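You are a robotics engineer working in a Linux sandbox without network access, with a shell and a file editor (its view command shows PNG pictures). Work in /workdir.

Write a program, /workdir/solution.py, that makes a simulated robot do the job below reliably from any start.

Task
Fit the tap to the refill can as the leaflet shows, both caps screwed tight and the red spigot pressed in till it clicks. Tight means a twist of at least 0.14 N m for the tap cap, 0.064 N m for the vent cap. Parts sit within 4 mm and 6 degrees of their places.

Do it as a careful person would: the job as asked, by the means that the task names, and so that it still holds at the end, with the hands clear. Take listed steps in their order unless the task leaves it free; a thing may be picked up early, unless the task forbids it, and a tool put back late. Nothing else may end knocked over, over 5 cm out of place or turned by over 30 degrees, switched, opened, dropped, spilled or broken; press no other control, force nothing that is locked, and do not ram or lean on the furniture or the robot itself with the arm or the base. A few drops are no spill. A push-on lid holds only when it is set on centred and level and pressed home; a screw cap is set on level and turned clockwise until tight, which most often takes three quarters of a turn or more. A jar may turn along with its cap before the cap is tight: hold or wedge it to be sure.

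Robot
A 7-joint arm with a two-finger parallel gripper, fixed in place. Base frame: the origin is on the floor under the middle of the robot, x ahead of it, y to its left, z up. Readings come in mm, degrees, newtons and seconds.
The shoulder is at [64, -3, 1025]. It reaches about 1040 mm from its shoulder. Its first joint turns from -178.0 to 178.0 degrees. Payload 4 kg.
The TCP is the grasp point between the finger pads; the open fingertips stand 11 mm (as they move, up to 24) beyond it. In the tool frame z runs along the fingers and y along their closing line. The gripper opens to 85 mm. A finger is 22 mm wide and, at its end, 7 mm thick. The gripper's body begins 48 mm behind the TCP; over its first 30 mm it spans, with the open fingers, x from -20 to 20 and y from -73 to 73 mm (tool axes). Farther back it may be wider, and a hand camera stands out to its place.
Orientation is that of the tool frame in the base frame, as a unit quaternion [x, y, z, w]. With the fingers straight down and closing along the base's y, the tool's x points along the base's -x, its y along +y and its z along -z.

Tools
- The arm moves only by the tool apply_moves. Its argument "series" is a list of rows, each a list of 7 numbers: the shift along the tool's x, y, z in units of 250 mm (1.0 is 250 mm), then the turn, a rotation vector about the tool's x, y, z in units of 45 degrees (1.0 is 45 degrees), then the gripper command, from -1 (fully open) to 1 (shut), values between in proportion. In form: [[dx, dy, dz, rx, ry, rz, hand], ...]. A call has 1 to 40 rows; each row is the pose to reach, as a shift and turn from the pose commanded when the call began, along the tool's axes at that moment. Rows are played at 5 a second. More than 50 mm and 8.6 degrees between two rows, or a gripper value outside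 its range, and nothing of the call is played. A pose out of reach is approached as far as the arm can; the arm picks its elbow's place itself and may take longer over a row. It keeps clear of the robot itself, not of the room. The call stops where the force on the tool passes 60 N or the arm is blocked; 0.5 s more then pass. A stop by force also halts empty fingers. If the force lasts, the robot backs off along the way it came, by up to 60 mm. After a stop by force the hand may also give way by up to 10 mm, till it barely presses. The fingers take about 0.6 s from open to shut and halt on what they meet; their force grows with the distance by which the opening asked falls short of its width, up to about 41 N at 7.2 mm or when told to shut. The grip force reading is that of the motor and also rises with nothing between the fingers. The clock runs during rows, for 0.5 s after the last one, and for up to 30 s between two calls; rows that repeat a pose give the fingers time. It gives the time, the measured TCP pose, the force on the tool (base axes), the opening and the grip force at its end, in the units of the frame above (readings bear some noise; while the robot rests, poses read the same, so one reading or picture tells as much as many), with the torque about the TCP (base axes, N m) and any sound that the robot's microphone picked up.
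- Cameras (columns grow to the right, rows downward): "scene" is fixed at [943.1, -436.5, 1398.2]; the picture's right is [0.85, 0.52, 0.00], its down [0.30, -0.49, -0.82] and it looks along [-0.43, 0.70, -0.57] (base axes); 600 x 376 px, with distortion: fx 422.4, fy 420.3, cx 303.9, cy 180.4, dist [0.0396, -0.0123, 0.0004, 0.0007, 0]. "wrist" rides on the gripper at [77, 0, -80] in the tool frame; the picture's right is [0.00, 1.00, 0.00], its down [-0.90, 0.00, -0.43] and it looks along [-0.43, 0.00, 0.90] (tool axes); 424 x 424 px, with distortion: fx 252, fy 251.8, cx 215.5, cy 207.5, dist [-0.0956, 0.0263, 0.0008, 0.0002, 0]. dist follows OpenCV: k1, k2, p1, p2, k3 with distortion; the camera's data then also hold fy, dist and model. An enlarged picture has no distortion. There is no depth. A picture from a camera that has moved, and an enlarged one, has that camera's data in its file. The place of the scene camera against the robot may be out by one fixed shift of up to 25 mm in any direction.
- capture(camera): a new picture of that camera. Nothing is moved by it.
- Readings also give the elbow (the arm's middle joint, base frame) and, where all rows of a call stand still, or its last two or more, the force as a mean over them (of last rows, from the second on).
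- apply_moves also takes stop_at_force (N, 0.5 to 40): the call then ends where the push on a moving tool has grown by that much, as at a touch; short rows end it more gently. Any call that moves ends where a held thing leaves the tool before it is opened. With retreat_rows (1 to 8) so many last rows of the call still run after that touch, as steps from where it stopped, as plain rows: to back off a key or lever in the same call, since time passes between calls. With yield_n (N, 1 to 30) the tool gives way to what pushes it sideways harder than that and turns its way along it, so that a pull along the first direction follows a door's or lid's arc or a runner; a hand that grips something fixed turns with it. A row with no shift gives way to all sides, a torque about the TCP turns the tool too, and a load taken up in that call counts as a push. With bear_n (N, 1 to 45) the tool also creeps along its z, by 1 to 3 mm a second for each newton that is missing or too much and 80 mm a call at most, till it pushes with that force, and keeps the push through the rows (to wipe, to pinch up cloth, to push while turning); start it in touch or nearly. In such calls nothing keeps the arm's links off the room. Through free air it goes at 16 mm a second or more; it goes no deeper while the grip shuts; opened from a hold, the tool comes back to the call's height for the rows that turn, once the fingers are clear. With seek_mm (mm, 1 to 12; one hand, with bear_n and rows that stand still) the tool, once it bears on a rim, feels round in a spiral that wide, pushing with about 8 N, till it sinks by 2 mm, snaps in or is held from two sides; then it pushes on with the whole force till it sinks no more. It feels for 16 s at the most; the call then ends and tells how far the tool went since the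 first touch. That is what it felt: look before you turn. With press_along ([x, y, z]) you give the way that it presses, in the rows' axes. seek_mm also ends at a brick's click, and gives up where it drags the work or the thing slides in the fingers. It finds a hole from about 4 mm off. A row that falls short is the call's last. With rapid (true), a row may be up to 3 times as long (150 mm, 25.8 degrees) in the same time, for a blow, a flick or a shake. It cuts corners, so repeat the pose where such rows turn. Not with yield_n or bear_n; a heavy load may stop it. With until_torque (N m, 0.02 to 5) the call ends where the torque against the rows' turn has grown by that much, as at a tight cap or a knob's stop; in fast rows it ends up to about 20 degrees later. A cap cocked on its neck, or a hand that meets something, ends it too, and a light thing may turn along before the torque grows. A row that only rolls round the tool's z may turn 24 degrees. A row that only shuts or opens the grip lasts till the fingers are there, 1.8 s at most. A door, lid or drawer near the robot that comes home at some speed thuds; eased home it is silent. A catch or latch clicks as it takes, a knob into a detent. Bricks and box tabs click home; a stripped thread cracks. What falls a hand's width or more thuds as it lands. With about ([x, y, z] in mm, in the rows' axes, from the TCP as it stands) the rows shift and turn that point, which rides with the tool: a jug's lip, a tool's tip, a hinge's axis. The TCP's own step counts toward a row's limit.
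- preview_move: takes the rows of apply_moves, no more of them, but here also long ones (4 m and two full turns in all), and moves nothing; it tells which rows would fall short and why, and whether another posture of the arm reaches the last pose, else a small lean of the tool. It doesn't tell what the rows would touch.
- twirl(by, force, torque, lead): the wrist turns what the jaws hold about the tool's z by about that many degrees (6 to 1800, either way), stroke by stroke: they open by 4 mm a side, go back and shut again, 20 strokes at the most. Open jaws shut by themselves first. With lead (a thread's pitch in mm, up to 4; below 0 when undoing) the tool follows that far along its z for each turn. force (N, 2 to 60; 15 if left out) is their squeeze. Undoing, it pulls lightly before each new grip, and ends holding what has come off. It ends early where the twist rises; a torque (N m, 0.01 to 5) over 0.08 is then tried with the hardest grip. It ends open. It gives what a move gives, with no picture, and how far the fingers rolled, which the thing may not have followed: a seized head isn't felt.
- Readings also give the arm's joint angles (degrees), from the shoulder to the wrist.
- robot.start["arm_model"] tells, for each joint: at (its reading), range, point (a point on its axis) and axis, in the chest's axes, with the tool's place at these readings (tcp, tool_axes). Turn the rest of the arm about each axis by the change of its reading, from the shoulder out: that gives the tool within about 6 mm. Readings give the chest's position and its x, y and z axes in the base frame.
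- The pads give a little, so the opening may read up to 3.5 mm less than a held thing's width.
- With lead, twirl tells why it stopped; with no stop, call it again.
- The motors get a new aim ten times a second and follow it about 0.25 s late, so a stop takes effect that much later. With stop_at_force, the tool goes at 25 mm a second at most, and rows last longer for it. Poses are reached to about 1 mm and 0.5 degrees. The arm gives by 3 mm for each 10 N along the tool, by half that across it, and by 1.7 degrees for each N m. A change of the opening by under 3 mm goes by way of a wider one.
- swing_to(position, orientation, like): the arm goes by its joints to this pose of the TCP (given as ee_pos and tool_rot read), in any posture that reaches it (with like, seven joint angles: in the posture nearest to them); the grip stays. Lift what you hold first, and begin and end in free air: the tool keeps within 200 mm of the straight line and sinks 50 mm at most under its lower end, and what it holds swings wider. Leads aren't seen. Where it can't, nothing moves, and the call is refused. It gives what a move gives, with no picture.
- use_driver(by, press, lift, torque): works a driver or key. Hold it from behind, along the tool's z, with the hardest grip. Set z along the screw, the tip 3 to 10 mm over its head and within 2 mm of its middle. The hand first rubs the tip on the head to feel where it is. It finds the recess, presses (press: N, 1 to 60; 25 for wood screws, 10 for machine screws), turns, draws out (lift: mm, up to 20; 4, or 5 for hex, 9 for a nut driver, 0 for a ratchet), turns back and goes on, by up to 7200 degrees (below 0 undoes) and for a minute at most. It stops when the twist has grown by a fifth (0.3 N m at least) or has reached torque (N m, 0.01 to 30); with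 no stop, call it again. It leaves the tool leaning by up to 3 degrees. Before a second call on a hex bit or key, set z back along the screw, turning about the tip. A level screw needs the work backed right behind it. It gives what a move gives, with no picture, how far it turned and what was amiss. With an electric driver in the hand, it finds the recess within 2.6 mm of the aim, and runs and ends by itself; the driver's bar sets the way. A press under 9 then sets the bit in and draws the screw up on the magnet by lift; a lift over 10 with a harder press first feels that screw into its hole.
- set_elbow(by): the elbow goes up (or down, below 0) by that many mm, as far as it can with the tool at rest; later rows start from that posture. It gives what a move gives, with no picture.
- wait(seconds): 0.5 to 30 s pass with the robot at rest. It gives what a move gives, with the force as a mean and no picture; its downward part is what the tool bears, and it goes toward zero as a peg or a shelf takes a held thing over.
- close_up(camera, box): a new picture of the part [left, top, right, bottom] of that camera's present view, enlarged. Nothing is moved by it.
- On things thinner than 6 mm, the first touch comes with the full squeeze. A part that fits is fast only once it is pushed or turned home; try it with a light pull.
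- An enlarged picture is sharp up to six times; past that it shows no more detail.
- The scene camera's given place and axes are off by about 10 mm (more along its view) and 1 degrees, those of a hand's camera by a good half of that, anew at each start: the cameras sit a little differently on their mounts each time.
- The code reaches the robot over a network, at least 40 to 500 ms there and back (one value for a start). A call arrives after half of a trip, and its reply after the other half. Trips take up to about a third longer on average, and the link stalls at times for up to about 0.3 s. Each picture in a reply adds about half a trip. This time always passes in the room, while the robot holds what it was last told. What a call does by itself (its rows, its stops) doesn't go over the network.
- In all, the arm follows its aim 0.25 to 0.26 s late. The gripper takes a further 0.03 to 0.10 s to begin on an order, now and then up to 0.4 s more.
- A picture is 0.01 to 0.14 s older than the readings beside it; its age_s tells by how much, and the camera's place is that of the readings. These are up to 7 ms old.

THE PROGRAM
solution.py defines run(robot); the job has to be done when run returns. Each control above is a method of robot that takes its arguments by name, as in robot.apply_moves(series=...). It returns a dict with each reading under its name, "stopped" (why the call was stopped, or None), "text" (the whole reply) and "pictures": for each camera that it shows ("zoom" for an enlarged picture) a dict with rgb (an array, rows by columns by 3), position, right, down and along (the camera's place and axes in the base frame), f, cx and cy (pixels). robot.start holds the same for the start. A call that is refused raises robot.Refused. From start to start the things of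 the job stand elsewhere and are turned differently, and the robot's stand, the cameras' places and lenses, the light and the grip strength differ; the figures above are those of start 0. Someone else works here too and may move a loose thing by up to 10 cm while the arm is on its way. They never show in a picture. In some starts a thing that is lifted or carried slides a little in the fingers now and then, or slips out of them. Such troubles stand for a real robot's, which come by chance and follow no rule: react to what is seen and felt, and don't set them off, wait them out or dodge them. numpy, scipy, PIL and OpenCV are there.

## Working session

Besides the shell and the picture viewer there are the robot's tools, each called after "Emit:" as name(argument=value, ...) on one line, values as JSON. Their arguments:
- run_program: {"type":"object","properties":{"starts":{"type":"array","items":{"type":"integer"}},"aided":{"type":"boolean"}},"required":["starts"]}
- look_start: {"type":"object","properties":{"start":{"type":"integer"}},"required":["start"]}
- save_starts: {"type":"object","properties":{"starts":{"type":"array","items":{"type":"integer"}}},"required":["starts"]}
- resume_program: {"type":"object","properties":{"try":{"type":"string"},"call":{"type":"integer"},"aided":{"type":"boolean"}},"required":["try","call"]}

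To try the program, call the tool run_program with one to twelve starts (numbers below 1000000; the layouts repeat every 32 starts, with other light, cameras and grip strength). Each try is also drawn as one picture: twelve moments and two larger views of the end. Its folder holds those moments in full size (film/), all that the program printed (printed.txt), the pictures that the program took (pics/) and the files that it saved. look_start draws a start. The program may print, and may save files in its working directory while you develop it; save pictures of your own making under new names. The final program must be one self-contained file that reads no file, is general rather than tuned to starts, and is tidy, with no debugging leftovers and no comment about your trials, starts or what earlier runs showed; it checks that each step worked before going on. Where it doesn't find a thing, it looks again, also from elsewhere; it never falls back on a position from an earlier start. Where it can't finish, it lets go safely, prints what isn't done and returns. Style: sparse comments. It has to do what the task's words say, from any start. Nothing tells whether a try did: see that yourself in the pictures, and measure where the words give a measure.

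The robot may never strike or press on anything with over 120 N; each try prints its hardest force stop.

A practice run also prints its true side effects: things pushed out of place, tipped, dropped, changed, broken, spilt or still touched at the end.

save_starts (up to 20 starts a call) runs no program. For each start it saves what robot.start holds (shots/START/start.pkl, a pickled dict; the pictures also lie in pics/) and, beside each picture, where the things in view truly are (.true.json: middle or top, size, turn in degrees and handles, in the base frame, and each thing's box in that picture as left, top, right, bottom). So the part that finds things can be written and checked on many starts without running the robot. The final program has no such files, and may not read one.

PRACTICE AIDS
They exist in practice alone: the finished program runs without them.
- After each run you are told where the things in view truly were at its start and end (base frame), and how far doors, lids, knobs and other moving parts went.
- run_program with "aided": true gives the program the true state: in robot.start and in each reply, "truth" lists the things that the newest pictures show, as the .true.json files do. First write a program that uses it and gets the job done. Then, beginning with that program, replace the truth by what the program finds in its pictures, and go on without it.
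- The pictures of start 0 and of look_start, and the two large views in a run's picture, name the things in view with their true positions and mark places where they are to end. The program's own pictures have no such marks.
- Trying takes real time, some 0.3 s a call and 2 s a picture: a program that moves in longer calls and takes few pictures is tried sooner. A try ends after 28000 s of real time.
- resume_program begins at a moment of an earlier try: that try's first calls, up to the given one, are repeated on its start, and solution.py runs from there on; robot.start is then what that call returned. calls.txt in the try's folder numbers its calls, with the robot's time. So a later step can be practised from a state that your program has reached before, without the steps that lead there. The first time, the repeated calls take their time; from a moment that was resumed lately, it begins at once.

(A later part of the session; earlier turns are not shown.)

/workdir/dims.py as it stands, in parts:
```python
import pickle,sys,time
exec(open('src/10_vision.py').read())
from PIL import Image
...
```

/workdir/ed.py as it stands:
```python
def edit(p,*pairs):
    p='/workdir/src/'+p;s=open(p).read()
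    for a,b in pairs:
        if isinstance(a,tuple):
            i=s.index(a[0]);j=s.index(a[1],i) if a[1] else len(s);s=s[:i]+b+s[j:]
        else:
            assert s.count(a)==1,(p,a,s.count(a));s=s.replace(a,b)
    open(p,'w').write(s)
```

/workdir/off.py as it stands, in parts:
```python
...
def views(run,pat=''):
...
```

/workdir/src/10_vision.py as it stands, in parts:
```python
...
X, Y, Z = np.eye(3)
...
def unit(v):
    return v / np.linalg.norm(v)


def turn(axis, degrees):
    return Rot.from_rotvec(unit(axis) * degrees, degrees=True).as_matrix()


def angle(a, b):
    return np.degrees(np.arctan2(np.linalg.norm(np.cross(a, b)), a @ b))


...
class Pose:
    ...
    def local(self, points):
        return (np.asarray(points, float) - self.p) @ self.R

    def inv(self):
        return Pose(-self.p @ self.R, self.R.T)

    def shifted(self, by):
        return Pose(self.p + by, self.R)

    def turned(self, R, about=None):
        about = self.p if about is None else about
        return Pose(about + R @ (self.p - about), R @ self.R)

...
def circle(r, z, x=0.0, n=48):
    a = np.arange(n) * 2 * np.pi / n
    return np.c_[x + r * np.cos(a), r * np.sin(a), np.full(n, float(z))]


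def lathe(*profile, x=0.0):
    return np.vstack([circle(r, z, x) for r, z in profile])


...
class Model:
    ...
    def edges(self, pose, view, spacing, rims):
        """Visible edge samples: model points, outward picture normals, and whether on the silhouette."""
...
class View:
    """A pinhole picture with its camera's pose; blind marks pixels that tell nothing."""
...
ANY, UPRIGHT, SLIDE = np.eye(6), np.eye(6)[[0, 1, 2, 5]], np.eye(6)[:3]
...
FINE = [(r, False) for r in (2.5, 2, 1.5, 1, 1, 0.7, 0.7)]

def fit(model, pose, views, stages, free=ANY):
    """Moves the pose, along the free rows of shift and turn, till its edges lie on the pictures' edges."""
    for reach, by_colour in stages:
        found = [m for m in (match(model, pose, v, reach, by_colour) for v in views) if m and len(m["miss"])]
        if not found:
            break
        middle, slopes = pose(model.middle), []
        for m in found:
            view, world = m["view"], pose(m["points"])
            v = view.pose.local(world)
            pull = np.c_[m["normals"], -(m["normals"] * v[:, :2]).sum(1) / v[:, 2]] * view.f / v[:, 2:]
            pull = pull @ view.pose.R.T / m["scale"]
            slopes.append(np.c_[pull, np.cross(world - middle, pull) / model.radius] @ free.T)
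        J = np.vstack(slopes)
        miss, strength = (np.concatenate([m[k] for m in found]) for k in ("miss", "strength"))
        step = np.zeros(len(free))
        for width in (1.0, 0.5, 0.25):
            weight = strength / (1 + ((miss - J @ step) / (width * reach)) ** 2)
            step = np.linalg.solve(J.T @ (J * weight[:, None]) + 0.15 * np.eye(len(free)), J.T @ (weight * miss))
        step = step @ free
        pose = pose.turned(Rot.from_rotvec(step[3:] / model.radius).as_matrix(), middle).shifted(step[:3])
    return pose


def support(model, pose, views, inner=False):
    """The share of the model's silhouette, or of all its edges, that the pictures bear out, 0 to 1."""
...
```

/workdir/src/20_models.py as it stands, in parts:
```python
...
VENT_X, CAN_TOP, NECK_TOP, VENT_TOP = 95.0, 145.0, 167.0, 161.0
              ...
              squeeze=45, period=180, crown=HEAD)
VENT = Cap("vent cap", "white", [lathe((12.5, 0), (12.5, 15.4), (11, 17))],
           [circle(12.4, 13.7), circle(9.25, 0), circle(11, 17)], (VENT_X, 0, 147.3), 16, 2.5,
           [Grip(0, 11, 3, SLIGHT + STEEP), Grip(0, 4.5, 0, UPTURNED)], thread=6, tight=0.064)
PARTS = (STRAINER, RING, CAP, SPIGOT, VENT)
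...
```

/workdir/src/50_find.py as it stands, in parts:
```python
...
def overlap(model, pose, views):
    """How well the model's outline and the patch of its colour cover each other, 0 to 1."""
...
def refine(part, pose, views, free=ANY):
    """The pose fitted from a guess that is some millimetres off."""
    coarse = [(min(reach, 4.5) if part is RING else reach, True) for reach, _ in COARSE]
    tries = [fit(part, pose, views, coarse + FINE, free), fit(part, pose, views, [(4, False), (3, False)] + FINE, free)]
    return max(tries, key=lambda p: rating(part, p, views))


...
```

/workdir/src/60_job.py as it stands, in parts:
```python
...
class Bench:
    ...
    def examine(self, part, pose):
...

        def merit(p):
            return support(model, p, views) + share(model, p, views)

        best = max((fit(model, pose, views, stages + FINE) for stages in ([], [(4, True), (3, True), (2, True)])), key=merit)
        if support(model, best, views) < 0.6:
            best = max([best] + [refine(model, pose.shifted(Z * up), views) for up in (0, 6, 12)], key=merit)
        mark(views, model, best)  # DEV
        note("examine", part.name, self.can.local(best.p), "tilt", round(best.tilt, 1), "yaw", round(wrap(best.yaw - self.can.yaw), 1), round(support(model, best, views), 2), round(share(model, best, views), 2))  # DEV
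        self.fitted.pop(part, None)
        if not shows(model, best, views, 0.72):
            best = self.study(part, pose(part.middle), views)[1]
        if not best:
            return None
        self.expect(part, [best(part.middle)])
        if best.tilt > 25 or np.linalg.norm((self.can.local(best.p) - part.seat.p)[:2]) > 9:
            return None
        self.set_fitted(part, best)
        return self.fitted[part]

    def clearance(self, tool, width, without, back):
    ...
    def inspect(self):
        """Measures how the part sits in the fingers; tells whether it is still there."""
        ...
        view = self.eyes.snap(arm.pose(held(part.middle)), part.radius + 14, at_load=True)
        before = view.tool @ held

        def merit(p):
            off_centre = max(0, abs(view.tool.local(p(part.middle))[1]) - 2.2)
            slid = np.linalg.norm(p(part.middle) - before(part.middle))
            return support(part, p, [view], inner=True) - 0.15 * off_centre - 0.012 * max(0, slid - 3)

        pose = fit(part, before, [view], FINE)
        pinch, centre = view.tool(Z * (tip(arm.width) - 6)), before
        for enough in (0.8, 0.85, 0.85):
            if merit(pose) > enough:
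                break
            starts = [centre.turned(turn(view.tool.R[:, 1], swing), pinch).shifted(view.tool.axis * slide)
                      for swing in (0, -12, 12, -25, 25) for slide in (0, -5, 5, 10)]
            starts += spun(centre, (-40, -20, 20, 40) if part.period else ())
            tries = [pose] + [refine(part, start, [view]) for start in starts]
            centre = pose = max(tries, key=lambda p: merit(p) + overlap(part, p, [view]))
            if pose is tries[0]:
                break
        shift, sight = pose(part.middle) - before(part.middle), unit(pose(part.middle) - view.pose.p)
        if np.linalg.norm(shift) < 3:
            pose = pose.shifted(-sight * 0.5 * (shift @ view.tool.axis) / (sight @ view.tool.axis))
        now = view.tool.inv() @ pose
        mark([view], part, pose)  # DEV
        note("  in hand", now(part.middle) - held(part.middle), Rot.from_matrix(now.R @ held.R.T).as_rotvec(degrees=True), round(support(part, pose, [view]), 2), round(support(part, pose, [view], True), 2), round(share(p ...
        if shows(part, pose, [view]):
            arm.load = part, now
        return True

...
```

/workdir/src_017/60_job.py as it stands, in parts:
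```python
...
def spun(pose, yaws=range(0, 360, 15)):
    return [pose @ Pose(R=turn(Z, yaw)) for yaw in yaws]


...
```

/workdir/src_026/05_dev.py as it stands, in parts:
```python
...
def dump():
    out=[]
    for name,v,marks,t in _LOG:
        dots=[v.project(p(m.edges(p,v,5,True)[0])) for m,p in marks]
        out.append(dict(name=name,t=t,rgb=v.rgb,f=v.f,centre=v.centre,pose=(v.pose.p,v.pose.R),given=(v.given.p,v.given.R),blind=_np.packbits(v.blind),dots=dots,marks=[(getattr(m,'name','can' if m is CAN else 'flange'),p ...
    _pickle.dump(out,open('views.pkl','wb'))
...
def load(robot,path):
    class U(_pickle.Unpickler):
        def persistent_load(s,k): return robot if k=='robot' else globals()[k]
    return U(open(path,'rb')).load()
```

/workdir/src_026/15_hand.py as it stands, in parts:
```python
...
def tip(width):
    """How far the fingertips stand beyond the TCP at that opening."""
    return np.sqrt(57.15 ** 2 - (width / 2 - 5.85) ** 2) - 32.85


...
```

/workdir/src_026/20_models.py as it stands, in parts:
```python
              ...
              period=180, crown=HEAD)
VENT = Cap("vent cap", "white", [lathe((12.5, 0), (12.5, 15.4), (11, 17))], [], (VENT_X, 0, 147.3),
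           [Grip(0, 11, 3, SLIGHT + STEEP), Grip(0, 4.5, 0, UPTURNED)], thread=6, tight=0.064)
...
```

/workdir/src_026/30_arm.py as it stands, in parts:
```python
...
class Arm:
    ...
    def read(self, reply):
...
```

View /workdir/v/m.png

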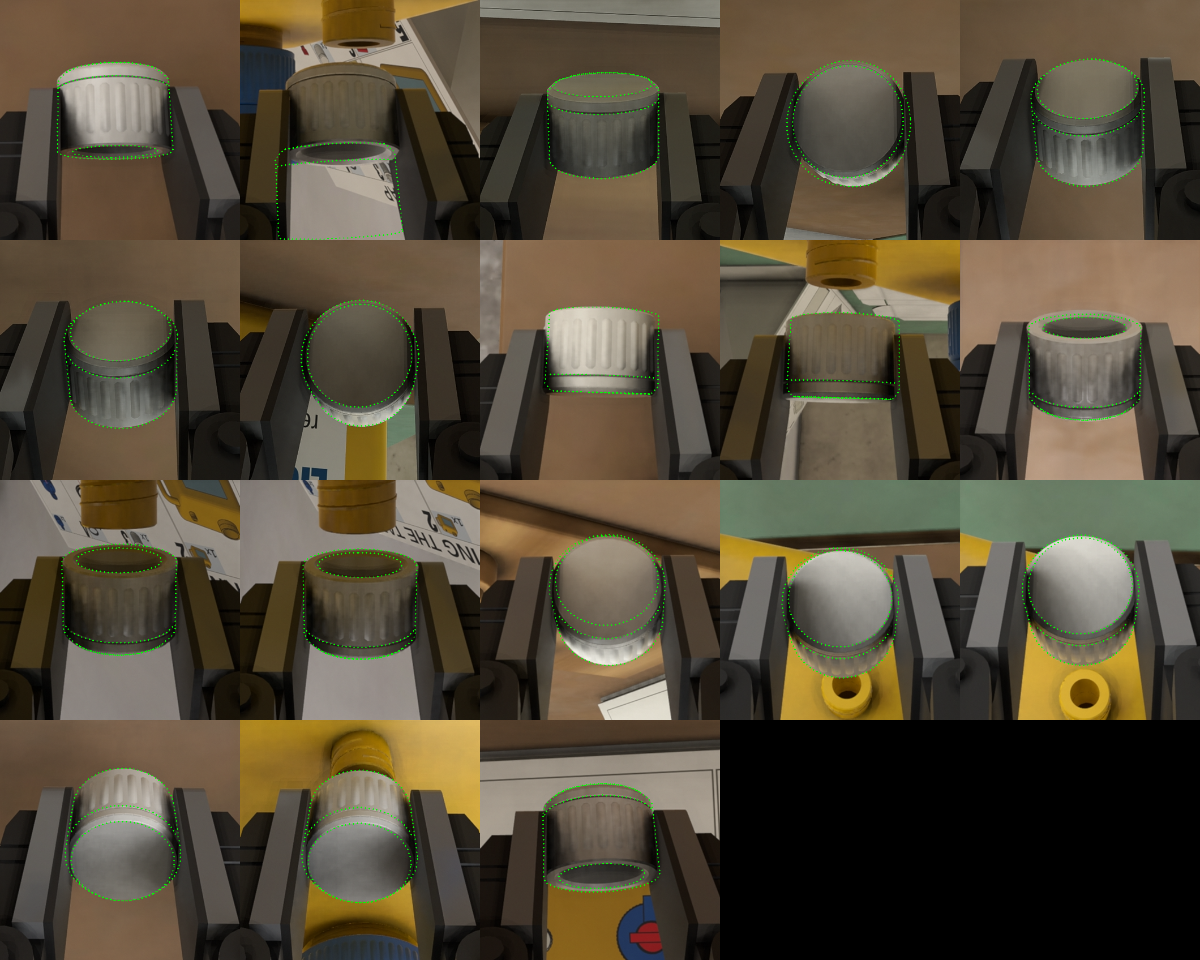

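```bash
cd /workdir && cat > t25.py <<'E'
exec(open('/workdir/off.py').read())
import re
job=load(None,'/tmp/job6.pkl');G=job.eyes.given;M={p.name:p for p in PARTS};recs=[]
for d in sorted(glob.glob('runs/02[4-9]_start*')+glob.glob('runs/018*')+glob.glob('runs/03*')):
    r=d[5:8]+':'+d.split('start')[1]
    if not os.path.exists(d+'/views.pkl'): continue
    L=[l for l in open(d+'/notes.txt') if '  in hand' in l];vs=views(r,'^inspect')
    if len(L)!=len(vs): print('skip',r);continue
    prev=None
    for l,v in zip(L,vs):
        n=[float(x) for x in re.findall(r'-?\d+\.?\d*(?:e-?\d+)?',l)][1:]
        name,p,R=v.marks[-1];part=M[name];tool=v.given@G.inv();now=tool.inv()@Pose(p,R)
        Rh=Rot.from_rotvec(n[3:6],degrees=True).as_matrix().T@now.R;held=Pose(now(part.middle)-n[:3]-Rh@part.middle,Rh)
        if 'fetch' in v.name: prev=held
        if prev is not None: recs.append(dict(r=r,t=v.t,name=name,first='fetch' in v.name,held=(prev.p,prev.R),now=(now.p,now.R),w=n[-1],rgb=v.rgb,f=v.f,c=v.centre,pose=(v.pose.p,v.pose.R),tool=(tool.p,tool.R),blind=np.packbits(v.blind)))
pickle.dump(recs,open('/tmp/inhand.pkl','wb'));print(len(recs))
E
python3 t25.py; cat > t26.py <<'E'
exec(open('/workdir/off.py').read())
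import sys
job=load(None,'/tmp/job6.pkl');M={p.name:p for p in PARTS};note=lambda *a:0
def recs(name):
  for l in pickle.load(open('/tmp/inhand.pkl','rb')):
    if l['name']!=name: continue
    q,R=l['pose'];v=View(dict(rgb=l['rgb'],f=l['f'],cx=l['c'][0]+.5,cy=l['c'][1]+.5,position=q,right=R[:,0],down=R[:,1],along=R[:,2]));H,W=l['rgb'].shape[:2];v.blind=np.unpackbits(l['blind'])[:H*W].reshape(H,W)>0;v.tool=Pose(*l['tool'])
    held=Pose(*l['held'])
    if name=='vent cap' and (l['r']=='028:34' and 1100<l['t']<1150 or l['r']=='028:43' and l['t']<660): held=held.turned(turn(held.R[:,0],180),held(VENT.middle))
    yield l,v,held
def test(part,label):
    out=[];big=[]
    for l,v,held in recs(part.name):
        job.eyes.snap=lambda *a,**k:v;job.arm.holds=lambda:True;job.arm.width=l['w'];job.arm.load=part,held;job.inspect();q=job.arm.load[1]
        e=np.r_[np.linalg.norm(held.local(q.p)[:2]),held.local(q.p)[2],angle(q.axis,held.axis)];out.append(e)
        if e[0]>2.2 or abs(e[1])>2 or e[2]>5: big.append(f"{l['r']}@{l['t']:.0f}{e.round(1)}")
    out=np.abs(out);print(label,len(out),'med',np.median(out,0),'p90',np.percentile(out,90,axis=0),' '.join(big))
if __name__=='__main__':
  a,b,c=VENT.rims
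  for label,VENT.rims in (('none',[]),('groove',[a]),('groove+inner',[a,b]),('inner',[b])): test(VENT,label)
E
python3 t26.py | sed 's/  */ /g'
```

```text
379
none 92 med [0.94 0.31 1.86] p90 [2.25 0.97 4.45] 018:11@722[ 3. -1. 3.7] 018:11@727[ 1.3 -1.4 19. ] 018:11@746[ 4.1 -3. 1.8] 018:11@748[ 4.2 -2.4 2.8] 018:11@754[ 4.1 -3.6 1.4] 024:4@752[ 1.4 -0.2 5.9] 026:15@696[ 2.3 -0.8 0.7] 026:15@707[ 2.4 -0.6 2.3] 026:15@711[ 2.4 -0.5 3.6] 026:6@754[ 2.1 -1.1 12.4] 026:6@761[ 1.7 -0.6 6. ] 027:38@950[3. 2. 3.1] 028:34@1106[2. 0.3 5.7] 028:34@1127[2.8 0.7 5.7] 028:43@747[ 2.5 -0.7 4. ]
groove 92 med [1.2 0.34 1.73] p90 [2.55 1.01 8.65] 018:11@722[3.2 0.1 5.2] 018:11@727[3.2 0.6 6.3] 018:11@746[ 1.4 0.5 32.6] 018:11@748[ 4.2 -8.2 16.7] 018:11@754[ 3.9 -6.9 8.5] 018:6@599[2. 0.5 6.3] 018:6@604[2.2 1. 6.4] 024:0@557[1.6 0.3 9.5] 024:0@560[1.8 0.4 9.7] 024:2@645[ 1.8 -0.9 7.4] 025:8@725[1.5 0.3 8.8] 026:15@696[ 2.3 -0.8 0.4] 026:15@707[ 2.2 -0.6 0.3] 026:15@711[ 2.7 -0.4 5. ] 026:40@774[ 1.3 -0.3 8.7] 026:6@506[0.6 0.3 5.9] 026:6@514[1.5 0.7 5.9] 026:6@754[ 2.8 -3. 11.4] 026:6@761[1.7 0.1 8.7] 027:33@886[3.7 2.5 1.5] 028:34@1125[ 5.5 -15.4 2.7] 028:34@1127[10.7 -9.9 85.2] 028:34@1144[2.6 1.3 8. ] 028:34@1229[1.8 0.4 9. ] 028:43@747[ 2.5 -0.4 4.5]
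groove+inner 92 med [1.22 0.39 1.84] p90 [2.7 1.01 8.67] 018:11@722[3.2 0.1 5.2] 018:11@727[3.2 0.6 6.3] 018:11@746[ 1.4 0.5 32.6] 018:11@748[ 4.2 -8.2 16.7] 018:11@754[ 3.9 -6.9 8.5] 018:6@599[2. 0.5 6.3] 018:6@604[2.2 1. 6.4] 018:6@660[12.1 13.5 24.9] 024:0@557[1.6 0.3 9.5] 024:0@560[1.8 0.4 9.7] 024:2@645[ 1.8 -0.9 7.4] 025:8@725[1.5 0.3 8.8] 026:15@696[ 2.3 -0.8 0.4] 026:15@707[ 2.2 -0.6 0.3] 026:15@711[ 2.7 -0.4 5. ] 026:40@774[ 1.3 -0.3 8.7] 026:6@506[0.6 0.3 5.9] 026:6@514[1.5 0.7 5.9] 026:6@754[ 2.8 -3. 11.4] 026:6@761[1.7 0.1 8.7] 028:34@1125[ 5.5 -15.4 2.7] 028:34@1127[ 5.8 -13.1 9.6] 028:34@1144[4.2 0.9 7.2] 028:34@1229[1.8 0.4 9. ] 028:43@747[ 2.5 -0.4 4.5]
inner 92 med [1.04 0.33 2.04] p90 [2.99 1.19 5.89] 018:11@722[ 3. -1. 3.7] 018:11@727[ 1.3 -1.4 19. ] 018:11@746[ 4.1 -3. 1.8] 018:11@748[ 4.2 -2.4 2.8] 018:11@754[ 4.1 -3.6 1.4] 018:6@642[12.7 4.4 36.5] 018:6@660[12.1 13.5 24.9] 024:4@752[ 1.4 -0.2 5.9] 026:15@696[ 2.3 -0.8 0.7] 026:15@707[ 2.4 -0.6 2.3] 026:15@711[ 2.4 -0.5 3.6] 026:6@754[ 2.1 -1.1 12.4] 026:6@761[ 1.7 -0.6 6. ] 027:33@902[ 2.2 2.5 37. ] 027:38@950[4.2 4.4 5.4] 028:34@1052[ 4. 0.7 27.1] 028:34@1106[7.5 1.3 3.2] 028:34@1125[ 2.9 -0. 7.2] 028:34@1127[ 2.5 -0. 6.8] 028:34@1144[ 3.1 -0.7 1.2] 028:43@747[ 2.5 -0.7 4. ]
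```

```bash
cd /workdir && python3 - <<'E'
exec(open('ed.py').read())
edit('20_models.py',('''[lathe((12.5, 0), (12.5, 15.4), (11, 17))],
           [circle(12.4, 13.7), circle(9.25, 0), circle(11, 17)], (VENT_X''','''[lathe((12.5, 0), (12.5, 15.4), (11, 17))], [], (VENT_X'''))
edit('10_vision.py',('''def fit(model, pose, views, stages, free=ANY):
    """Moves the pose, along the free rows of shift and turn, till its edges lie on the pictures' edges."""
''','''def fit(model, pose, views, stages, free=ANY, anchor=0):
    """Moves the pose, along the free rows of shift and turn, till its edges lie on the pictures' edges.

    The anchor holds it back, with the weight of so many edge samples.
    """
    moved = np.zeros(len(free))
'''),('''            step = np.linalg.solve(J.T @ (J * weight[:, None]) + 0.15 * np.eye(len(free)), J.T @ (weight * miss))
        step = step @ free
''','''            step = np.linalg.solve(J.T @ (J * weight[:, None]) + (0.15 + anchor) * np.eye(len(free)),
                                   J.T @ (weight * miss) - anchor * moved)
        moved += step
        step = step @ free
'''))
edit('60_job.py',('pose = fit(part, before, [view], FINE)\n        pinch','pose = fit(part, before, [view], FINE, anchor=ANCHOR)\n        pinch'),
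('''        shift, sight = pose(part.middle) - before(part.middle), unit(pose(part.middle) - view.pose.p)
        if np.linalg.norm(shift) < 3:
            pose = pose.shifted(-sight * 0.5 * (shift @ view.tool.axis) / (sight @ view.tool.axis))
''',''))
E
cat > t27.py <<'E'
__name__='x';exec(open('/workdir/t26.py').read())
for part in (VENT,):
  for ANCHOR in (0,1,2.5,6): test(part,f'{part.name} {ANCHOR}')
E
python3 t27.py | sed 's/  */ /g'
```

```text
vent cap 0 92 med [1.06 0.56 1.86] p90 [2.58 1.4 4.45] 018:11@722[ 3. -1. 3.7] 018:11@727[ 1.2 -0.9 19. ] 018:11@746[ 4.1 -3. 1.8] 018:11@748[ 4.2 -2.4 2.8] 018:11@754[ 4.1 -3.6 1.4] 024:4@752[ 1.4 -0.5 5.9] 026:15@696[ 2.3 -1.7 0.7] 026:15@707[ 2.4 -1.3 2.3] 026:15@711[ 2.5 -1. 3.6] 026:36@634[ 1.6 -2.4 2.8] 026:6@754[ 2.7 -2.4 12.4] 026:6@761[ 1.9 -1.1 6. ] 027:33@902[ 2.7 -0.5 1.2] 027:33@904[ 2.6 -0.6 0.2] 027:38@950[3. 2. 3.1] 028:34@1106[3.1 0.5 5.7] 028:34@1127[2.8 0.7 5.7] 028:43@747[ 2.5 -0.3 4. ]
vent cap 1 92 med [0.63 0.23 0.89] p90 [2.01 0.97 3.21] 018:11@722[ 3. -1. 3.7] 018:11@727[ 2.8 -1.6 3.2] 018:11@746[ 4.1 -3. 1.8] 018:11@748[ 4.2 -2.4 2.8] 018:11@754[ 4.1 -3.6 1.4] 026:36@634[14. -8.6 35.5] 026:6@754[ 3.6 0.2 37.4] 026:6@761[ 3.4 2.8 33.8] 028:34@1106[1. 0. 6.] 028:34@1127[ 2.3 -15.4 6.9]
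vent cap 2.5 92 med [0.52 0.22 0.66] p90 [3.07 1.47 3.67] 018:11@722[ 3. -1. 3.7] 018:11@727[ 2.8 -1.6 3.2] 018:11@746[ 4.1 -3. 1.8] 018:11@748[ 4.2 -2.4 2.8] 018:11@754[ 4.1 -3.6 1.4] 026:15@696[ 1.4 8.2 23.1] 026:15@707[ 2.4 -1.3 1.9] 026:15@711[ 2.5 -1. 3.7] 026:36@634[14. -8.6 35.5] 026:6@652[ 3.1 -0.6 11.8] 026:6@657[ 3.3 2.8 13.3] 026:6@754[ 3.6 0.2 37.4] 026:6@761[ 3.4 2.8 33.8] 027:38@950[3.1 2.4 0.9] 028:34@1106[3.6 1. 1.1] 028:43@747[ 2.2 -1. 5.9]
vent cap 6 92 med [0.35 0.2 0.47] p90 [3.09 1.59 6.62] 018:11@722[ 3. -1. 3.7] 018:11@727[ 2.8 -1.6 3.2] 018:11@746[ 4.1 -3. 1.8] 018:11@748[ 4.2 -2.4 2.8] 018:11@754[ 4.1 -3.6 1.4] 024:2@645[ 1.2 -2. 5.1] 024:4@752[1.3 0.3 8.4] 024:5@618[1.6 0.1 6.6] 024:5@647[1.3 0.3 6.8] 025:2@549[ 0.9 -2.6 5. ] 026:15@696[ 1.4 8.2 23.1] 026:15@707[ 2.4 -1.3 1.9] 026:15@711[ 2.5 -1. 3.7] 026:36@634[14. -8.6 35.5] 026:6@640[ 3.3 -0.9 12.3] 026:6@652[ 3.1 -0.6 11.8] 026:6@657[ 3.3 2.8 13.3] 026:6@754[ 3.6 0.2 37.4] 026:6@761[ 3.4 2.8 33.8] 027:44@603[ 2.3 -0.4 2.9] 028:34@1106[3.6 1. 1.1] 028:43@747[ 2.2 -1. 5.9] 028:46@688[0.9 0.9 6.5]
```

```bash
cd /workdir && cat > t28.py <<'E'
exec(open('/workdir/off.py').read())
M={p.name:p for p in PARTS}
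for n in M:
  o=[]
  for l in pickle.load(open('/tmp/inhand.pkl','rb')):
    if l['name']!=n: continue
    part=M[n];held,now=Pose(*l['held']),Pose(*l['now']);d=now(part.middle)-held(part.middle);rv=Rot.from_matrix(now.R@held.R.T).as_rotvec(degrees=True)
    if np.linalg.norm(d)>2.8 or angle(held.axis,now.axis)>6.5: o.append(f"{l['r']}@{l['t']:.0f}{'*'*l['first']} {d.round(0)}{rv.round(0)} g{(-Z@l['tool'][1]).round(1)[[0,2]]}")
  print(n,' | '.join(o))
E
python3 t28.py | sed 's/  */ /g; s/\.\([] ]\)/\1/g'
```

```text
strainer 026:13@160 [-0 -0 0][ 2 -11 0] g[0.3 1 ] | 027:33@159 [-1 -0 4][3 2 1] g[1 0.3] | 027:33@164 [-1 -0 4][3 2 1] g[1 0.3] | 027:41@147* [-2 0 2][-0 -1 -3] g[-0 1] | 028:34@214* [-2 1 6][-0 1 1] g[0.7 0.7] | 028:34@238 [-2 1 6][-0 1 1] g[-0.8 0.6]
sealing ring 018:6@191 [-0 0 -0][-6 -3 -0] g[0 1] | 018:7@172 [-3 -0 1][ 3 -3 -0] g[0.2 1 ] | 024:3@167* [-0 1 -3][-11 -2 -8] g[-0 1] | 025:14@211 [ 2 -1 -2][ 3 0 -4] g[0 1] | 025:14@213 [ 2 -1 -2][ 3 0 -5] g[0 1] | 025:3@229 [ 0 0 -11][-0 -3 3] g[-0.1 1 ] | 025:8@192* [ 1 1 -3][-9 -1 -4] g[-0.2 1 ] | 025:8@210 [ 0 1 -3][-9 -1 -4] g[-0.3 1 ] | 026:36@208* [-1 0 -0][-8 -1 -4] g[0 1] | 026:36@222 [-1 0 -1][-8 -1 -6] g[-0 1] | 027:38@280* [ 0 -2 -1][10 -4 -1] g[-0.1 1 ] | 027:44@142* [1 1 0][-7 -3 -1] g[-0 1] | 028:34@378* [ 0 -0 0][ 7 -2 2] g[-0 1]
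tap cap 
spigot 025:3@531 [0 1 3][-0 2 1] g[0 1] | 026:7@920* [-4 2 4][-1 -3 3] g[0.1 1 ] | 027:38@814* [ 1 -1 -7][ 1 -17 5] g[-0.1 1 ] | 027:38@827 [ 6 -1 -10][ 3 -4 1] g[0.8 0.6] | 027:38@832 [ 6 -2 -9][3 1 1] g[0.9 0.4] | 027:38@835 [ 7 -1 -5][ 3 14 0] g[1 0.3] | 027:38@838 [ 9 -1 -5][ 3 12 0] g[1 0.1] | 028:43@577* [ 1 -2 -2][-0 1 1] g[-0 1] | 028:43@590 [ 1 -2 -3][-0 1 2] g[0 1] | 028:46@595 [ 3 -0 -1][-1 -3 -1] g[0.5 0.9]
vent cap 018:11@722 [-5 1 2][-4 -4 1] g[-0.8 0.6] | 018:11@727 [-5 1 2][-4 -3 1] g[-0.9 0.5] | 018:11@746 [-7 1 1][-4 -4 1] g[-0.8 0.5] | 018:11@748 [-7 1 1][-4 -5 1] g[-0.9 0.5] | 018:11@754 [-7 1 1][-6 -6 2] g[-0.9 0.5] | 026:6@652 [ 1 -2 -1][7 3 4] g[-0.7 0.7] | 026:6@657 [ 1 -2 -1][8 4 4] g[-0.7 0.7] | 026:6@754* [-1 -0 1][ -3 -12 -5] g[0.1 1 ] | 026:6@761 [-1 -0 1][ -3 -12 -8] g[-0.4 0.9] | 027:38@950* [-2 -0 3][ 0 -3 2] g[0 1] | 028:34@1106* [0 3 0][1 9 1] g[-0.7 0.7] | 028:34@1125 [ 1 2 -0][1 8 1] g[0.8 0.6] | 028:34@1127 [ -3 1 -19][-4 11 -7] g[0.8 0.6] | 028:34@1144 [-2 -0 7][-8 34 -5] g[-0.7 0.7]
```

```bash
cd /workdir && python3 - <<'E'
exec(open('ed.py').read())
edit('60_job.py',(('        def merit(p):\n            off_centre','        now = view.tool.inv() @ pose'),'''        def merit(p):
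            off_centre = max(0, abs(view.tool.local(p(part.middle))[1]) - 2.2)
            slid = np.linalg.norm(p(part.middle) - before(part.middle)) + angle(p.axis, before.axis) / 4
            return support(part, p, [view], inner=True) - 0.15 * off_centre - SLID * max(0, slid - 2)

        pose = fit(part, before, [view], FINE, anchor=ANCHOR)
        pinch, centre, across = view.tool(Z * (tip(arm.width) - 6)), before, view.tool.R[:, 1]
        down = unit(across * across[2] - Z + 1e-3 * view.tool.axis)
        for _ in range(3):
            if merit(pose) > 0.8:
                break
            starts = [centre.turned(turn(across, swing), pinch).shifted(down * slide)
                      for swing in (0, -12, 12, -25, 25) for slide in (0, -5, 5, 10)]
            starts += spun(centre, (-40, -20, 20, 40) if part.period else ())
            tries = [pose] + [refine(part, start, [view]) for start in starts]
            centre = pose = max(tries, key=lambda p: merit(p) + 0.5 * overlap(part, p, [view]))
            if pose is tries[0]:
                break
'''))
E
cat > t27.py <<'E'
__name__='x';exec(open('/workdir/t26.py').read())
def slid(part,by):
    out=[];big=[]
    for k,(l,v,held) in enumerate(recs(part.name)):
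        now=Pose(*l['now'])
        if k%3 or np.linalg.norm(now.p-held.p)>2.5 or angle(now.axis,held.axis)>5: continue
        g=unit((-Z@v.tool.R)*[1,0,1])
        job.eyes.snap=lambda *a,**k:v;job.arm.holds=lambda:True;job.arm.width=l['w'];job.arm.load=part,held.shifted(-g*by);job.inspect();q=job.arm.load[1]
        e=np.r_[np.linalg.norm(held.local(q.p)[:2]),held.local(q.p)[2],angle(q.axis,held.axis)];out.append(e)
        if e[0]>2.2 or abs(e[1])>3 or e[2]>6: big.append(f"{l['r']}@{l['t']:.0f}{e.round(1)}")
    out=np.abs(out);print('  slid',by,len(out),'med',np.median(out,0),'p90',np.percentile(out,90,axis=0),' '.join(big))
part=PARTS[int(sys.argv[1])]
for ANCHOR,SLID in eval(sys.argv[2]):
    test(part,f'{part.name} {ANCHOR} {SLID}');slid(part,3);slid(part,7)
E
(python3 t27.py 4 "[(1,.03)]" > /tmp/a.txt &  python3 t27.py 4 "[(0.4,.03)]" > /tmp/b.txt; wait); cat /tmp/a.txt /tmp/b.txt | sed 's/  */ /g'
```

```text
vent cap 1 0.03 92 med [0.63 0.23 0.83] p90 [1.91 0.92 2.94] 018:11@722[ 2.9 -1.5 3. ] 018:11@727[ 2.7 -2.9 1.4] 018:11@746[ 4. -4. 1.2] 018:11@748[ 3.9 -5. 2.4] 018:11@754[ 3.9 -5.8 5.1] 026:36@634[ 1.4 -1.1 7. ] 026:6@761[ 1.7 -0.3 7. ] 028:34@1106[1. 0. 6.] 028:34@1127[ 4.6 -15.4 0.6]
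 slid 3 23 med [1.52 1.62 1.6 ] p90 [3.02 1.87 3.15] 018:11@661[3.2 0.2 2.5] 026:6@558[ 3.2 -0.3 1.8] 027:33@904[ 2.4 -0.5 0.3] 028:34@1052[ 3.6 -0.7 7.5]
 slid 7 23 med [1.06 0.65 1.93] p90 [3.64 2.22 6.4 ] 018:11@661[7.3 1.1 4.3] 026:6@558[7.3 0.3 3. ] 027:33@834[0.7 2.4 9.6] 027:33@904[ 2.8 -0.7 0.1] 028:34@901[0.8 6. 6.5] 028:34@1052[ 3.8 -0.6 7.3] 028:43@811[2.8 1.5 5.8] 028:43@876[1.1 3.4 5.9]
vent cap 0.4 0.03 92 med [0.69 0.3 1.08] p90 [2.15 1. 3.54] 018:11@722[ 2.9 -1.5 3. ] 018:11@727[ 2.7 -2.9 1.4] 018:11@746[ 4. -4. 1.2] 018:11@748[ 3.9 -5. 2.4] 018:11@754[ 3.9 -5.8 5.1] 026:15@696[ 2.4 -1. 2.7] 026:15@707[ 2.3 -0.8 2.4] 026:15@711[ 2.4 -0.7 3. ] 026:36@634[ 1.4 -1.1 7. ] 026:6@754[ 1.6 -0.2 5.5] 027:38@950[1.6 0.3 5.8] 028:34@1106[3.6 1. 1.1] 028:43@747[ 2.2 -0.6 2.5]
 slid 3 23 med [1.27 1.26 2.6 ] p90 [2.97 1.65 4.53] 018:11@661[3.2 0.1 2.6] 026:40@774[0.6 1.1 6.2] 026:6@558[ 3.1 -0.3 2. ] 027:33@904[ 2.4 -0.5 0.3] 028:34@1052[ 3.6 -0.7 7.5] 028:43@811[2.4 1.3 4.6]
 slid 7 23 med [1.06 0.65 1.93] p90 [3.64 2.22 7.04] 018:11@661[7.2 1.1 4.6] 026:6@558[7.2 0.2 3.4] 027:33@834[0.7 2.4 9.6] 027:33@904[ 2.8 -0.7 0.1] 028:34@901[0.8 5.7 7.4] 028:34@1052[ 3.8 -0.6 7.3] 028:43@811[2.8 1.5 5.8] 028:43@876[1.1 3.4 5.9]
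```

```bash
cd /workdir && ( (python3 t27.py 0 "[(.5,.03)]"; python3 t27.py 1 "[(.5,.03)]") > /tmp/a.txt &  (python3 t27.py 2 "[(0.5,.03)]";python3 t27.py 3 "[(0.5,.03)]") > /tmp/b.txt; wait); cat /tmp/a.txt /tmp/b.txt | sed 's/  */ /g'
```

```text
strainer 0.5 0.03 78 med [0.94 0.47 0.6 ] p90 [1.62 1.25 1.37] 027:33@90[2.7 0.2 2.3] 028:34@214[2.4 3.7 1.4] 028:34@238[0.7 3. 1.3]
 slid 3 24 med [1.02 0.55 0.65] p90 [1.78 1.46 1.43] 018:11@159[ 2.3 -1.5 1.1]
 slid 7 24 med [0.86 0.54 0.65] p90 [1.84 1.56 1.75] 018:11@159[ 2.3 -1.5 1.3] 028:43@142[2.7 1.6 2. ]
sealing ring 0.5 0.03 69 med [0.88 0.48 1.98] p90 [1.83 1.27 6.68] 018:6@185[0.7 0.6 6.7] 018:6@191[0.7 0.7 5.5] 018:6@194[0.7 0.7 5.3] 018:7@163[ 2.8 -0.3 4.8] 018:7@172[ 4.2 -0.7 4.3] 024:3@167[ 1.8 3. 10.8] 025:14@211[2. 2.2 2.6] 025:3@229[ 0.5 11. 3.3] 025:8@192[1.7 2.9 9.6] 025:8@210[1.7 2.7 9.4] 026:36@208[1. 0.8 8.3] 026:36@222[1. 0.8 6.7] 027:38@280[ 2. 1.2 10.4] 027:38@332[ 2.5 -0.7 3. ] 027:44@142[ 1.6 -0.2 6.2] 028:34@378[ 0.3 -0.2 7.2]
 slid 3 16 med [0.88 1.14 1.6 ] p90 [1.39 1.7 2.48] 
 slid 7 16 med [1.13 0.86 1.7 ] p90 [1.39 1.49 2.88] 
tap cap 0.5 0.03 64 med [0.76 0.37 0.57] p90 [1.59 1.06 1.35] 026:13@452[ 2.3 -0. 1.3] 028:45@311[2.3 0.3 0.9]
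 slid 3 22 med [0.88 0.72 0.61] p90 [2.02 2.04 1.44] 026:13@469[ 2.2 -0.1 0.9]
 slid 7 22 med [0.78 0.56 0.5 ] p90 [1.74 1.23 1. ] 026:13@469[ 2.2 -0.1 0.9] 028:45@405[3. 5.4 1. ]
spigot 0.5 0.03 76 med [0.85 0.23 0.95] p90 [1.86 0.84 2.09] 027:38@814[11.2 -2.2 10.1] 027:38@827[ 9.9 -3.9 7.9] 027:38@832[ 7. -7.5 0.8] 027:38@835[ 5.2 -7.8 0.2] 027:38@838[ 9.4 -6.8 9.2]
 slid 3 22 med [1.59 2.24 0.94] p90 [2.2 2.76 1.79] 018:6@550[2.6 2. 1.6] 024:5@559[2.4 2.3 2.1] 026:7@1076[2.2 0. 0.7]
 slid 7 22 med [1.34 2.82 1.51] p90 [ 5.12 7.56 12.63] 018:11@589[ 4.3 7.3 11.8] 024:0@483[0.2 7.6 2.8] 024:4@691[2.8 4.3 0.9] 025:14@592[0.3 7.5 2.1] 025:8@618[0.4 7. 1. ] 026:13@628[ 5.7 8.3 14. ] 026:15@622[1.3 7.5 0.4] 026:7@673[0.8 6.9 1.2] 026:7@1076[3.3 0.1 0.2] 027:38@875[ 5.2 6.2 13.9] 027:44@529[ 5.7 8.1 12.7] 028:34@834[2.1 6.1 0.2]
```

```bash
cd /workdir && sed -i 's/anchor=ANCHOR/anchor=0.5/; s/SLID \* max/0.03 * max/' src/60_job.py && ./build.sh && cat t13.py t4.py
```

```text
exec(open('/workdir/off.py').read())
import time,sys
trace=lambda a:None;note=lambda *a:None
N=dict(zip(PARTS,('strainer cup','sealing ring','tap cap','tap spigot','vent cap')))
def seats(part): return seats_at(part.seat@Pose(Z*getattr(part,"thread",0),turn(Z,36*(part is CAP))),part.period)
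rng=np.random.default_rng(int(sys.argv[2]));mode=sys.argv[1];cnt=collections.Counter()
for st in range(16):
    job=load(None,f'/tmp/job{st}.pkl');T=truth(st);arm=job.arm;room=job.room
    for part in PARTS:
        t=T[N[part]];room.things.pop(part,None)
        for k in range(3):
            for _ in range(200):
                if mode=='moved':
                    c=np.array(t['centre'])+turn(Z,rng.uniform(0,360))@[rng.uniform(55,100),0,0];R=turn(Z,rng.uniform(0,360))
                else:
                    c=job.can((40,0,0))+turn(Z,rng.uniform(0,360))@[rng.uniform(60,220),0,0]
                    R=turn(Z,rng.uniform(0,360))@turn(Y,0 if part is RING else rng.choice([0,part.lying_tilt,part.lying_tilt,180]))@turn(Z,rng.uniform(0,360))
                c[2]=room.table
                if BOARD in room.things and BOARD.solids[0].gap(room.things[BOARD].local(c+5*Z))<0: c[2]+=10
                pose=part.resting(R,c);pts=pose(part.points)
                g=room.gap(pts+[0,0,.1],table=False)
                if g>0 and job.edge@[*c[:2],1]<45: break
            else: continue
            if not part.period: pose=Pose(pose.p,turn(Z,heading(pose.axis))@turn(Y,pose.tilt))
            hold,direct=job.choose_hold(part,pose,seats(part))
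            r='direct' if direct else 'indirect' if hold else 'none';cnt[part.name,r]+=1
            if r=='none':
                near=min(room.things,key=lambda m:min(s.gap(room.things[m].local(pts)).min() for s in m.solids[(m is BOARD):]))
                print(st,part.name,c.round(),'tilt',round(pose.tilt),'reach',round(np.linalg.norm((c-arm.shoulder)[:2])),'near',getattr(near,'name',{CAN:'can',BOARD:'board',LEAFLET:'leaflet'}.get(near)),round(min(s.gap(room.things[near].local(pts)).min() for s in near.solids[(near is BOARD):])),'gap',round(g),flush=True)
        job.set_fitted(part,job.can@part.seat)
print(sorted(cnt.items()))
# builds /tmp/job<layout>.pkl from recorded sweeps
exec(open('/workdir/off.py').read())
class Fake:
    def __init__(s,st): s.start=pickle.load(open(f'/workdir/shots/{st}/start.pkl','rb'))
trace=lambda a:None;note=lambda *a:None
N=dict(zip(PARTS,('strainer cup','sealing ring','tap cap','tap spigot','vent cap')))
for run in '23:32 23:33 23:34 23:35 22:4 23:37 18:6 23:39 23:40 22:9 23:42 18:11 23:44 23:45 23:46 23:47'.split():
    st=int(run.split(':')[1])%32;T=truth(st)
    vs=views(run,'overview')[:7];job=Job(Fake(st));job.sweep=lambda b:vs;job.measure_can=lambda:None
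    job.survey();del job.sweep,job.measure_can
    print(st,'edge',job.edge,'can beyond',round(job.edge@[*job.can.p[:2],1]),[(len(job.guesses[p]),round(np.linalg.norm((job.guesses[p][0]-T[N[p]]['centre'])[:2]))) for p in PARTS],flush=True)
    job.robot.n=0;save(job,f'/tmp/job{st}')
```

Emit:
run_program(starts=[70,75,76,71,73,77])

```text
start 70: the program ran to its end; ended at 746 s after 378 calls; force stops 0; side effects: none; picture: runs/029_start70/film.png
truly, at the start (base frame, mm): refill can middle [494.0, 482.0, 823.0], turned -9.0 degrees; strainer cup middle [820.0, 188.0, 761.0], turned -69.0 degrees; sealing ring middle [639.0, 274.0, 764.0], turned -45.0 degrees; tap cap middle [687.0, 407.0, 772.0], turned 71.0 degrees; tap spigot middle [622.0, 197.0, 761.0], turned -11.0 degrees; vent cap middle [733.0, 165.0, 752.0], turned -135.0 degrees
truly, at the end (base frame, mm): refill can middle [495.0, 483.0, 823.0], turned -13.0 degrees; tap cap middle [431.0, 494.0, 918.0], turned -9.0 degrees; tap spigot middle [431.0, 497.0, 941.0], turned -8.0 degrees; vent cap middle [524.0, 476.0, 896.0], turned -67.0 degrees
The tap is fitted.

start 75: the program ran to its end; ended at 839 s after 418 calls; force stops 0; side effects: none; picture: runs/029_start75/film.png
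truly, at the start (base frame, mm): refill can middle [409.0, 548.0, 823.0], turned 31.0 degrees; strainer cup middle [559.0, 404.0, 761.0], turned -31.0 degrees; sealing ring middle [603.0, 238.0, 764.0], turned -45.0 degrees; tap cap middle [830.0, 201.0, 765.0], turned 132.0 degrees; tap spigot middle [710.0, 99.0, 761.0], turned 68.0 degrees; vent cap middle [778.0, 316.0, 752.0], turned -42.0 degrees
truly, at the end (base frame, mm): refill can middle [405.0, 550.0, 823.0], turned 23.0 degrees; tap cap middle [347.0, 521.0, 918.0], turned 29.0 degrees; tap spigot middle [345.0, 525.0, 941.0], turned 29.0 degrees; vent cap middle [433.0, 561.0, 896.0], turned -62.0 degrees
The tap is fitted.

start 76: the program ran to its end; ended at 843 s after 361 calls; force stops 0; side effects: none; picture: runs/029_start76/film.png
truly, at the start (base frame, mm): refill can middle [322.0, 441.0, 823.0], turned 165.0 degrees; strainer cup middle [413.0, 265.0, 761.0], turned 89.0 degrees; sealing ring middle [550.0, 137.0, 764.0], turned -40.0 degrees; tap cap middle [512.0, 319.0, 765.0], turned 66.0 degrees; tap spigot middle [482.0, 113.0, 761.0], turned -70.0 degrees; vent cap middle [638.0, 288.0, 753.0], turned 100.0 degrees
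truly, at the end (base frame, mm): refill can middle [323.0, 442.0, 823.0], turned 164.0 degrees; tap cap middle [385.0, 428.0, 918.0], turned -176.0 degrees; tap spigot middle [385.0, 424.0, 941.0], turned 3.0 degrees; vent cap middle [294.0, 450.0, 896.0], turned -99.0 degrees
The tap is fitted.

start 71: the program ran to its end; ended at 862 s after 471 calls; force stops 0; side effects: none; picture: runs/029_start71/film.png
truly, at the start (base frame, mm): refill can middle [513.0, 503.0, 823.0], turned -124.0 degrees; strainer cup middle [485.0, 306.0, 761.0], turned 148.0 degrees; sealing ring middle [638.0, 192.0, 764.0], turned -48.0 degrees; tap cap middle [656.0, 371.0, 765.0], turned -85.0 degrees; tap spigot middle [707.0, 144.0, 771.0], turned -23.0 degrees; vent cap middle [750.0, 69.0, 748.0], turned -54.0 degrees
truly, at the end (base frame, mm): refill can middle [511.0, 505.0, 823.0], turned -126.0 degrees; tap cap middle [546.0, 560.0, 918.0], turned -120.0 degrees; tap spigot middle [549.0, 558.0, 941.0], turned 60.0 degrees; vent cap middle [494.0, 481.0, 896.0], turned -83.0 degrees
Stopped: the hand cannot turn the vent cap. Not done: the vent cap screwed tight.

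start 73: the program ran to its end; ended at 768 s after 396 calls; force stops 0; side effects: none; picture: runs/029_start73/film.png
truly, at the start (base frame, mm): refill can middle [392.0, 498.0, 823.0], turned -32.0 degrees; strainer cup middle [712.0, 146.0, 761.0], turned 73.0 degrees; sealing ring middle [532.0, 238.0, 764.0], turned -45.0 degrees; tap cap middle [529.0, 389.0, 765.0], turned -64.0 degrees; tap spigot middle [636.0, 334.0, 771.0], turned 4.0 degrees; vent cap middle [493.0, 186.0, 748.0], turned -129.0 degrees; tap parts board middle [605.0, 251.0, 758.0], turned -45.0 degrees
truly, at the end (base frame, mm): refill can middle [392.0, 499.0, 823.0], turned -34.0 degrees; tap cap middle [336.0, 532.0, 918.0], turned -25.0 degrees; tap spigot middle [338.0, 535.0, 941.0], turned -26.0 degrees; vent cap middle [417.0, 482.0, 896.0], turned -174.0 degrees; tap parts board middle [604.0, 251.0, 758.0], turned -45.0 degrees
The tap is fitted.

start 77: the program ran to its end; ended at 914 s after 413 calls; force stops 0; side effects: none; picture: runs/029_start77/film.png
truly, at the start (base frame, mm): refill can middle [361.0, 342.0, 823.0], turned 17.0 degrees; strainer cup middle [418.0, 190.0, 761.0], turned -153.0 degrees; sealing ring middle [518.0, 114.0, 764.0], turned -53.0 degrees; tap cap middle [649.0, 186.0, 775.0], turned -147.0 degrees; tap spigot middle [633.0, 22.0, 761.0], turned 30.0 degrees; vent cap middle [472.0, 242.0, 748.0], turned 25.0 degrees; tap parts board middle [591.0, 117.0, 758.0], turned -53.0 degrees
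truly, at the end (base frame, mm): refill can middle [360.0, 343.0, 823.0], turned 17.0 degrees; tap cap middle [300.0, 320.0, 918.0], turned 23.0 degrees; tap spigot middle [298.0, 323.0, 941.0], turned 23.0 degrees; vent cap middle [389.0, 352.0, 896.0], turned -83.0 degrees; tap parts board middle [591.0, 117.0, 758.0], turned -53.0 degrees
The tap is fitted.
```

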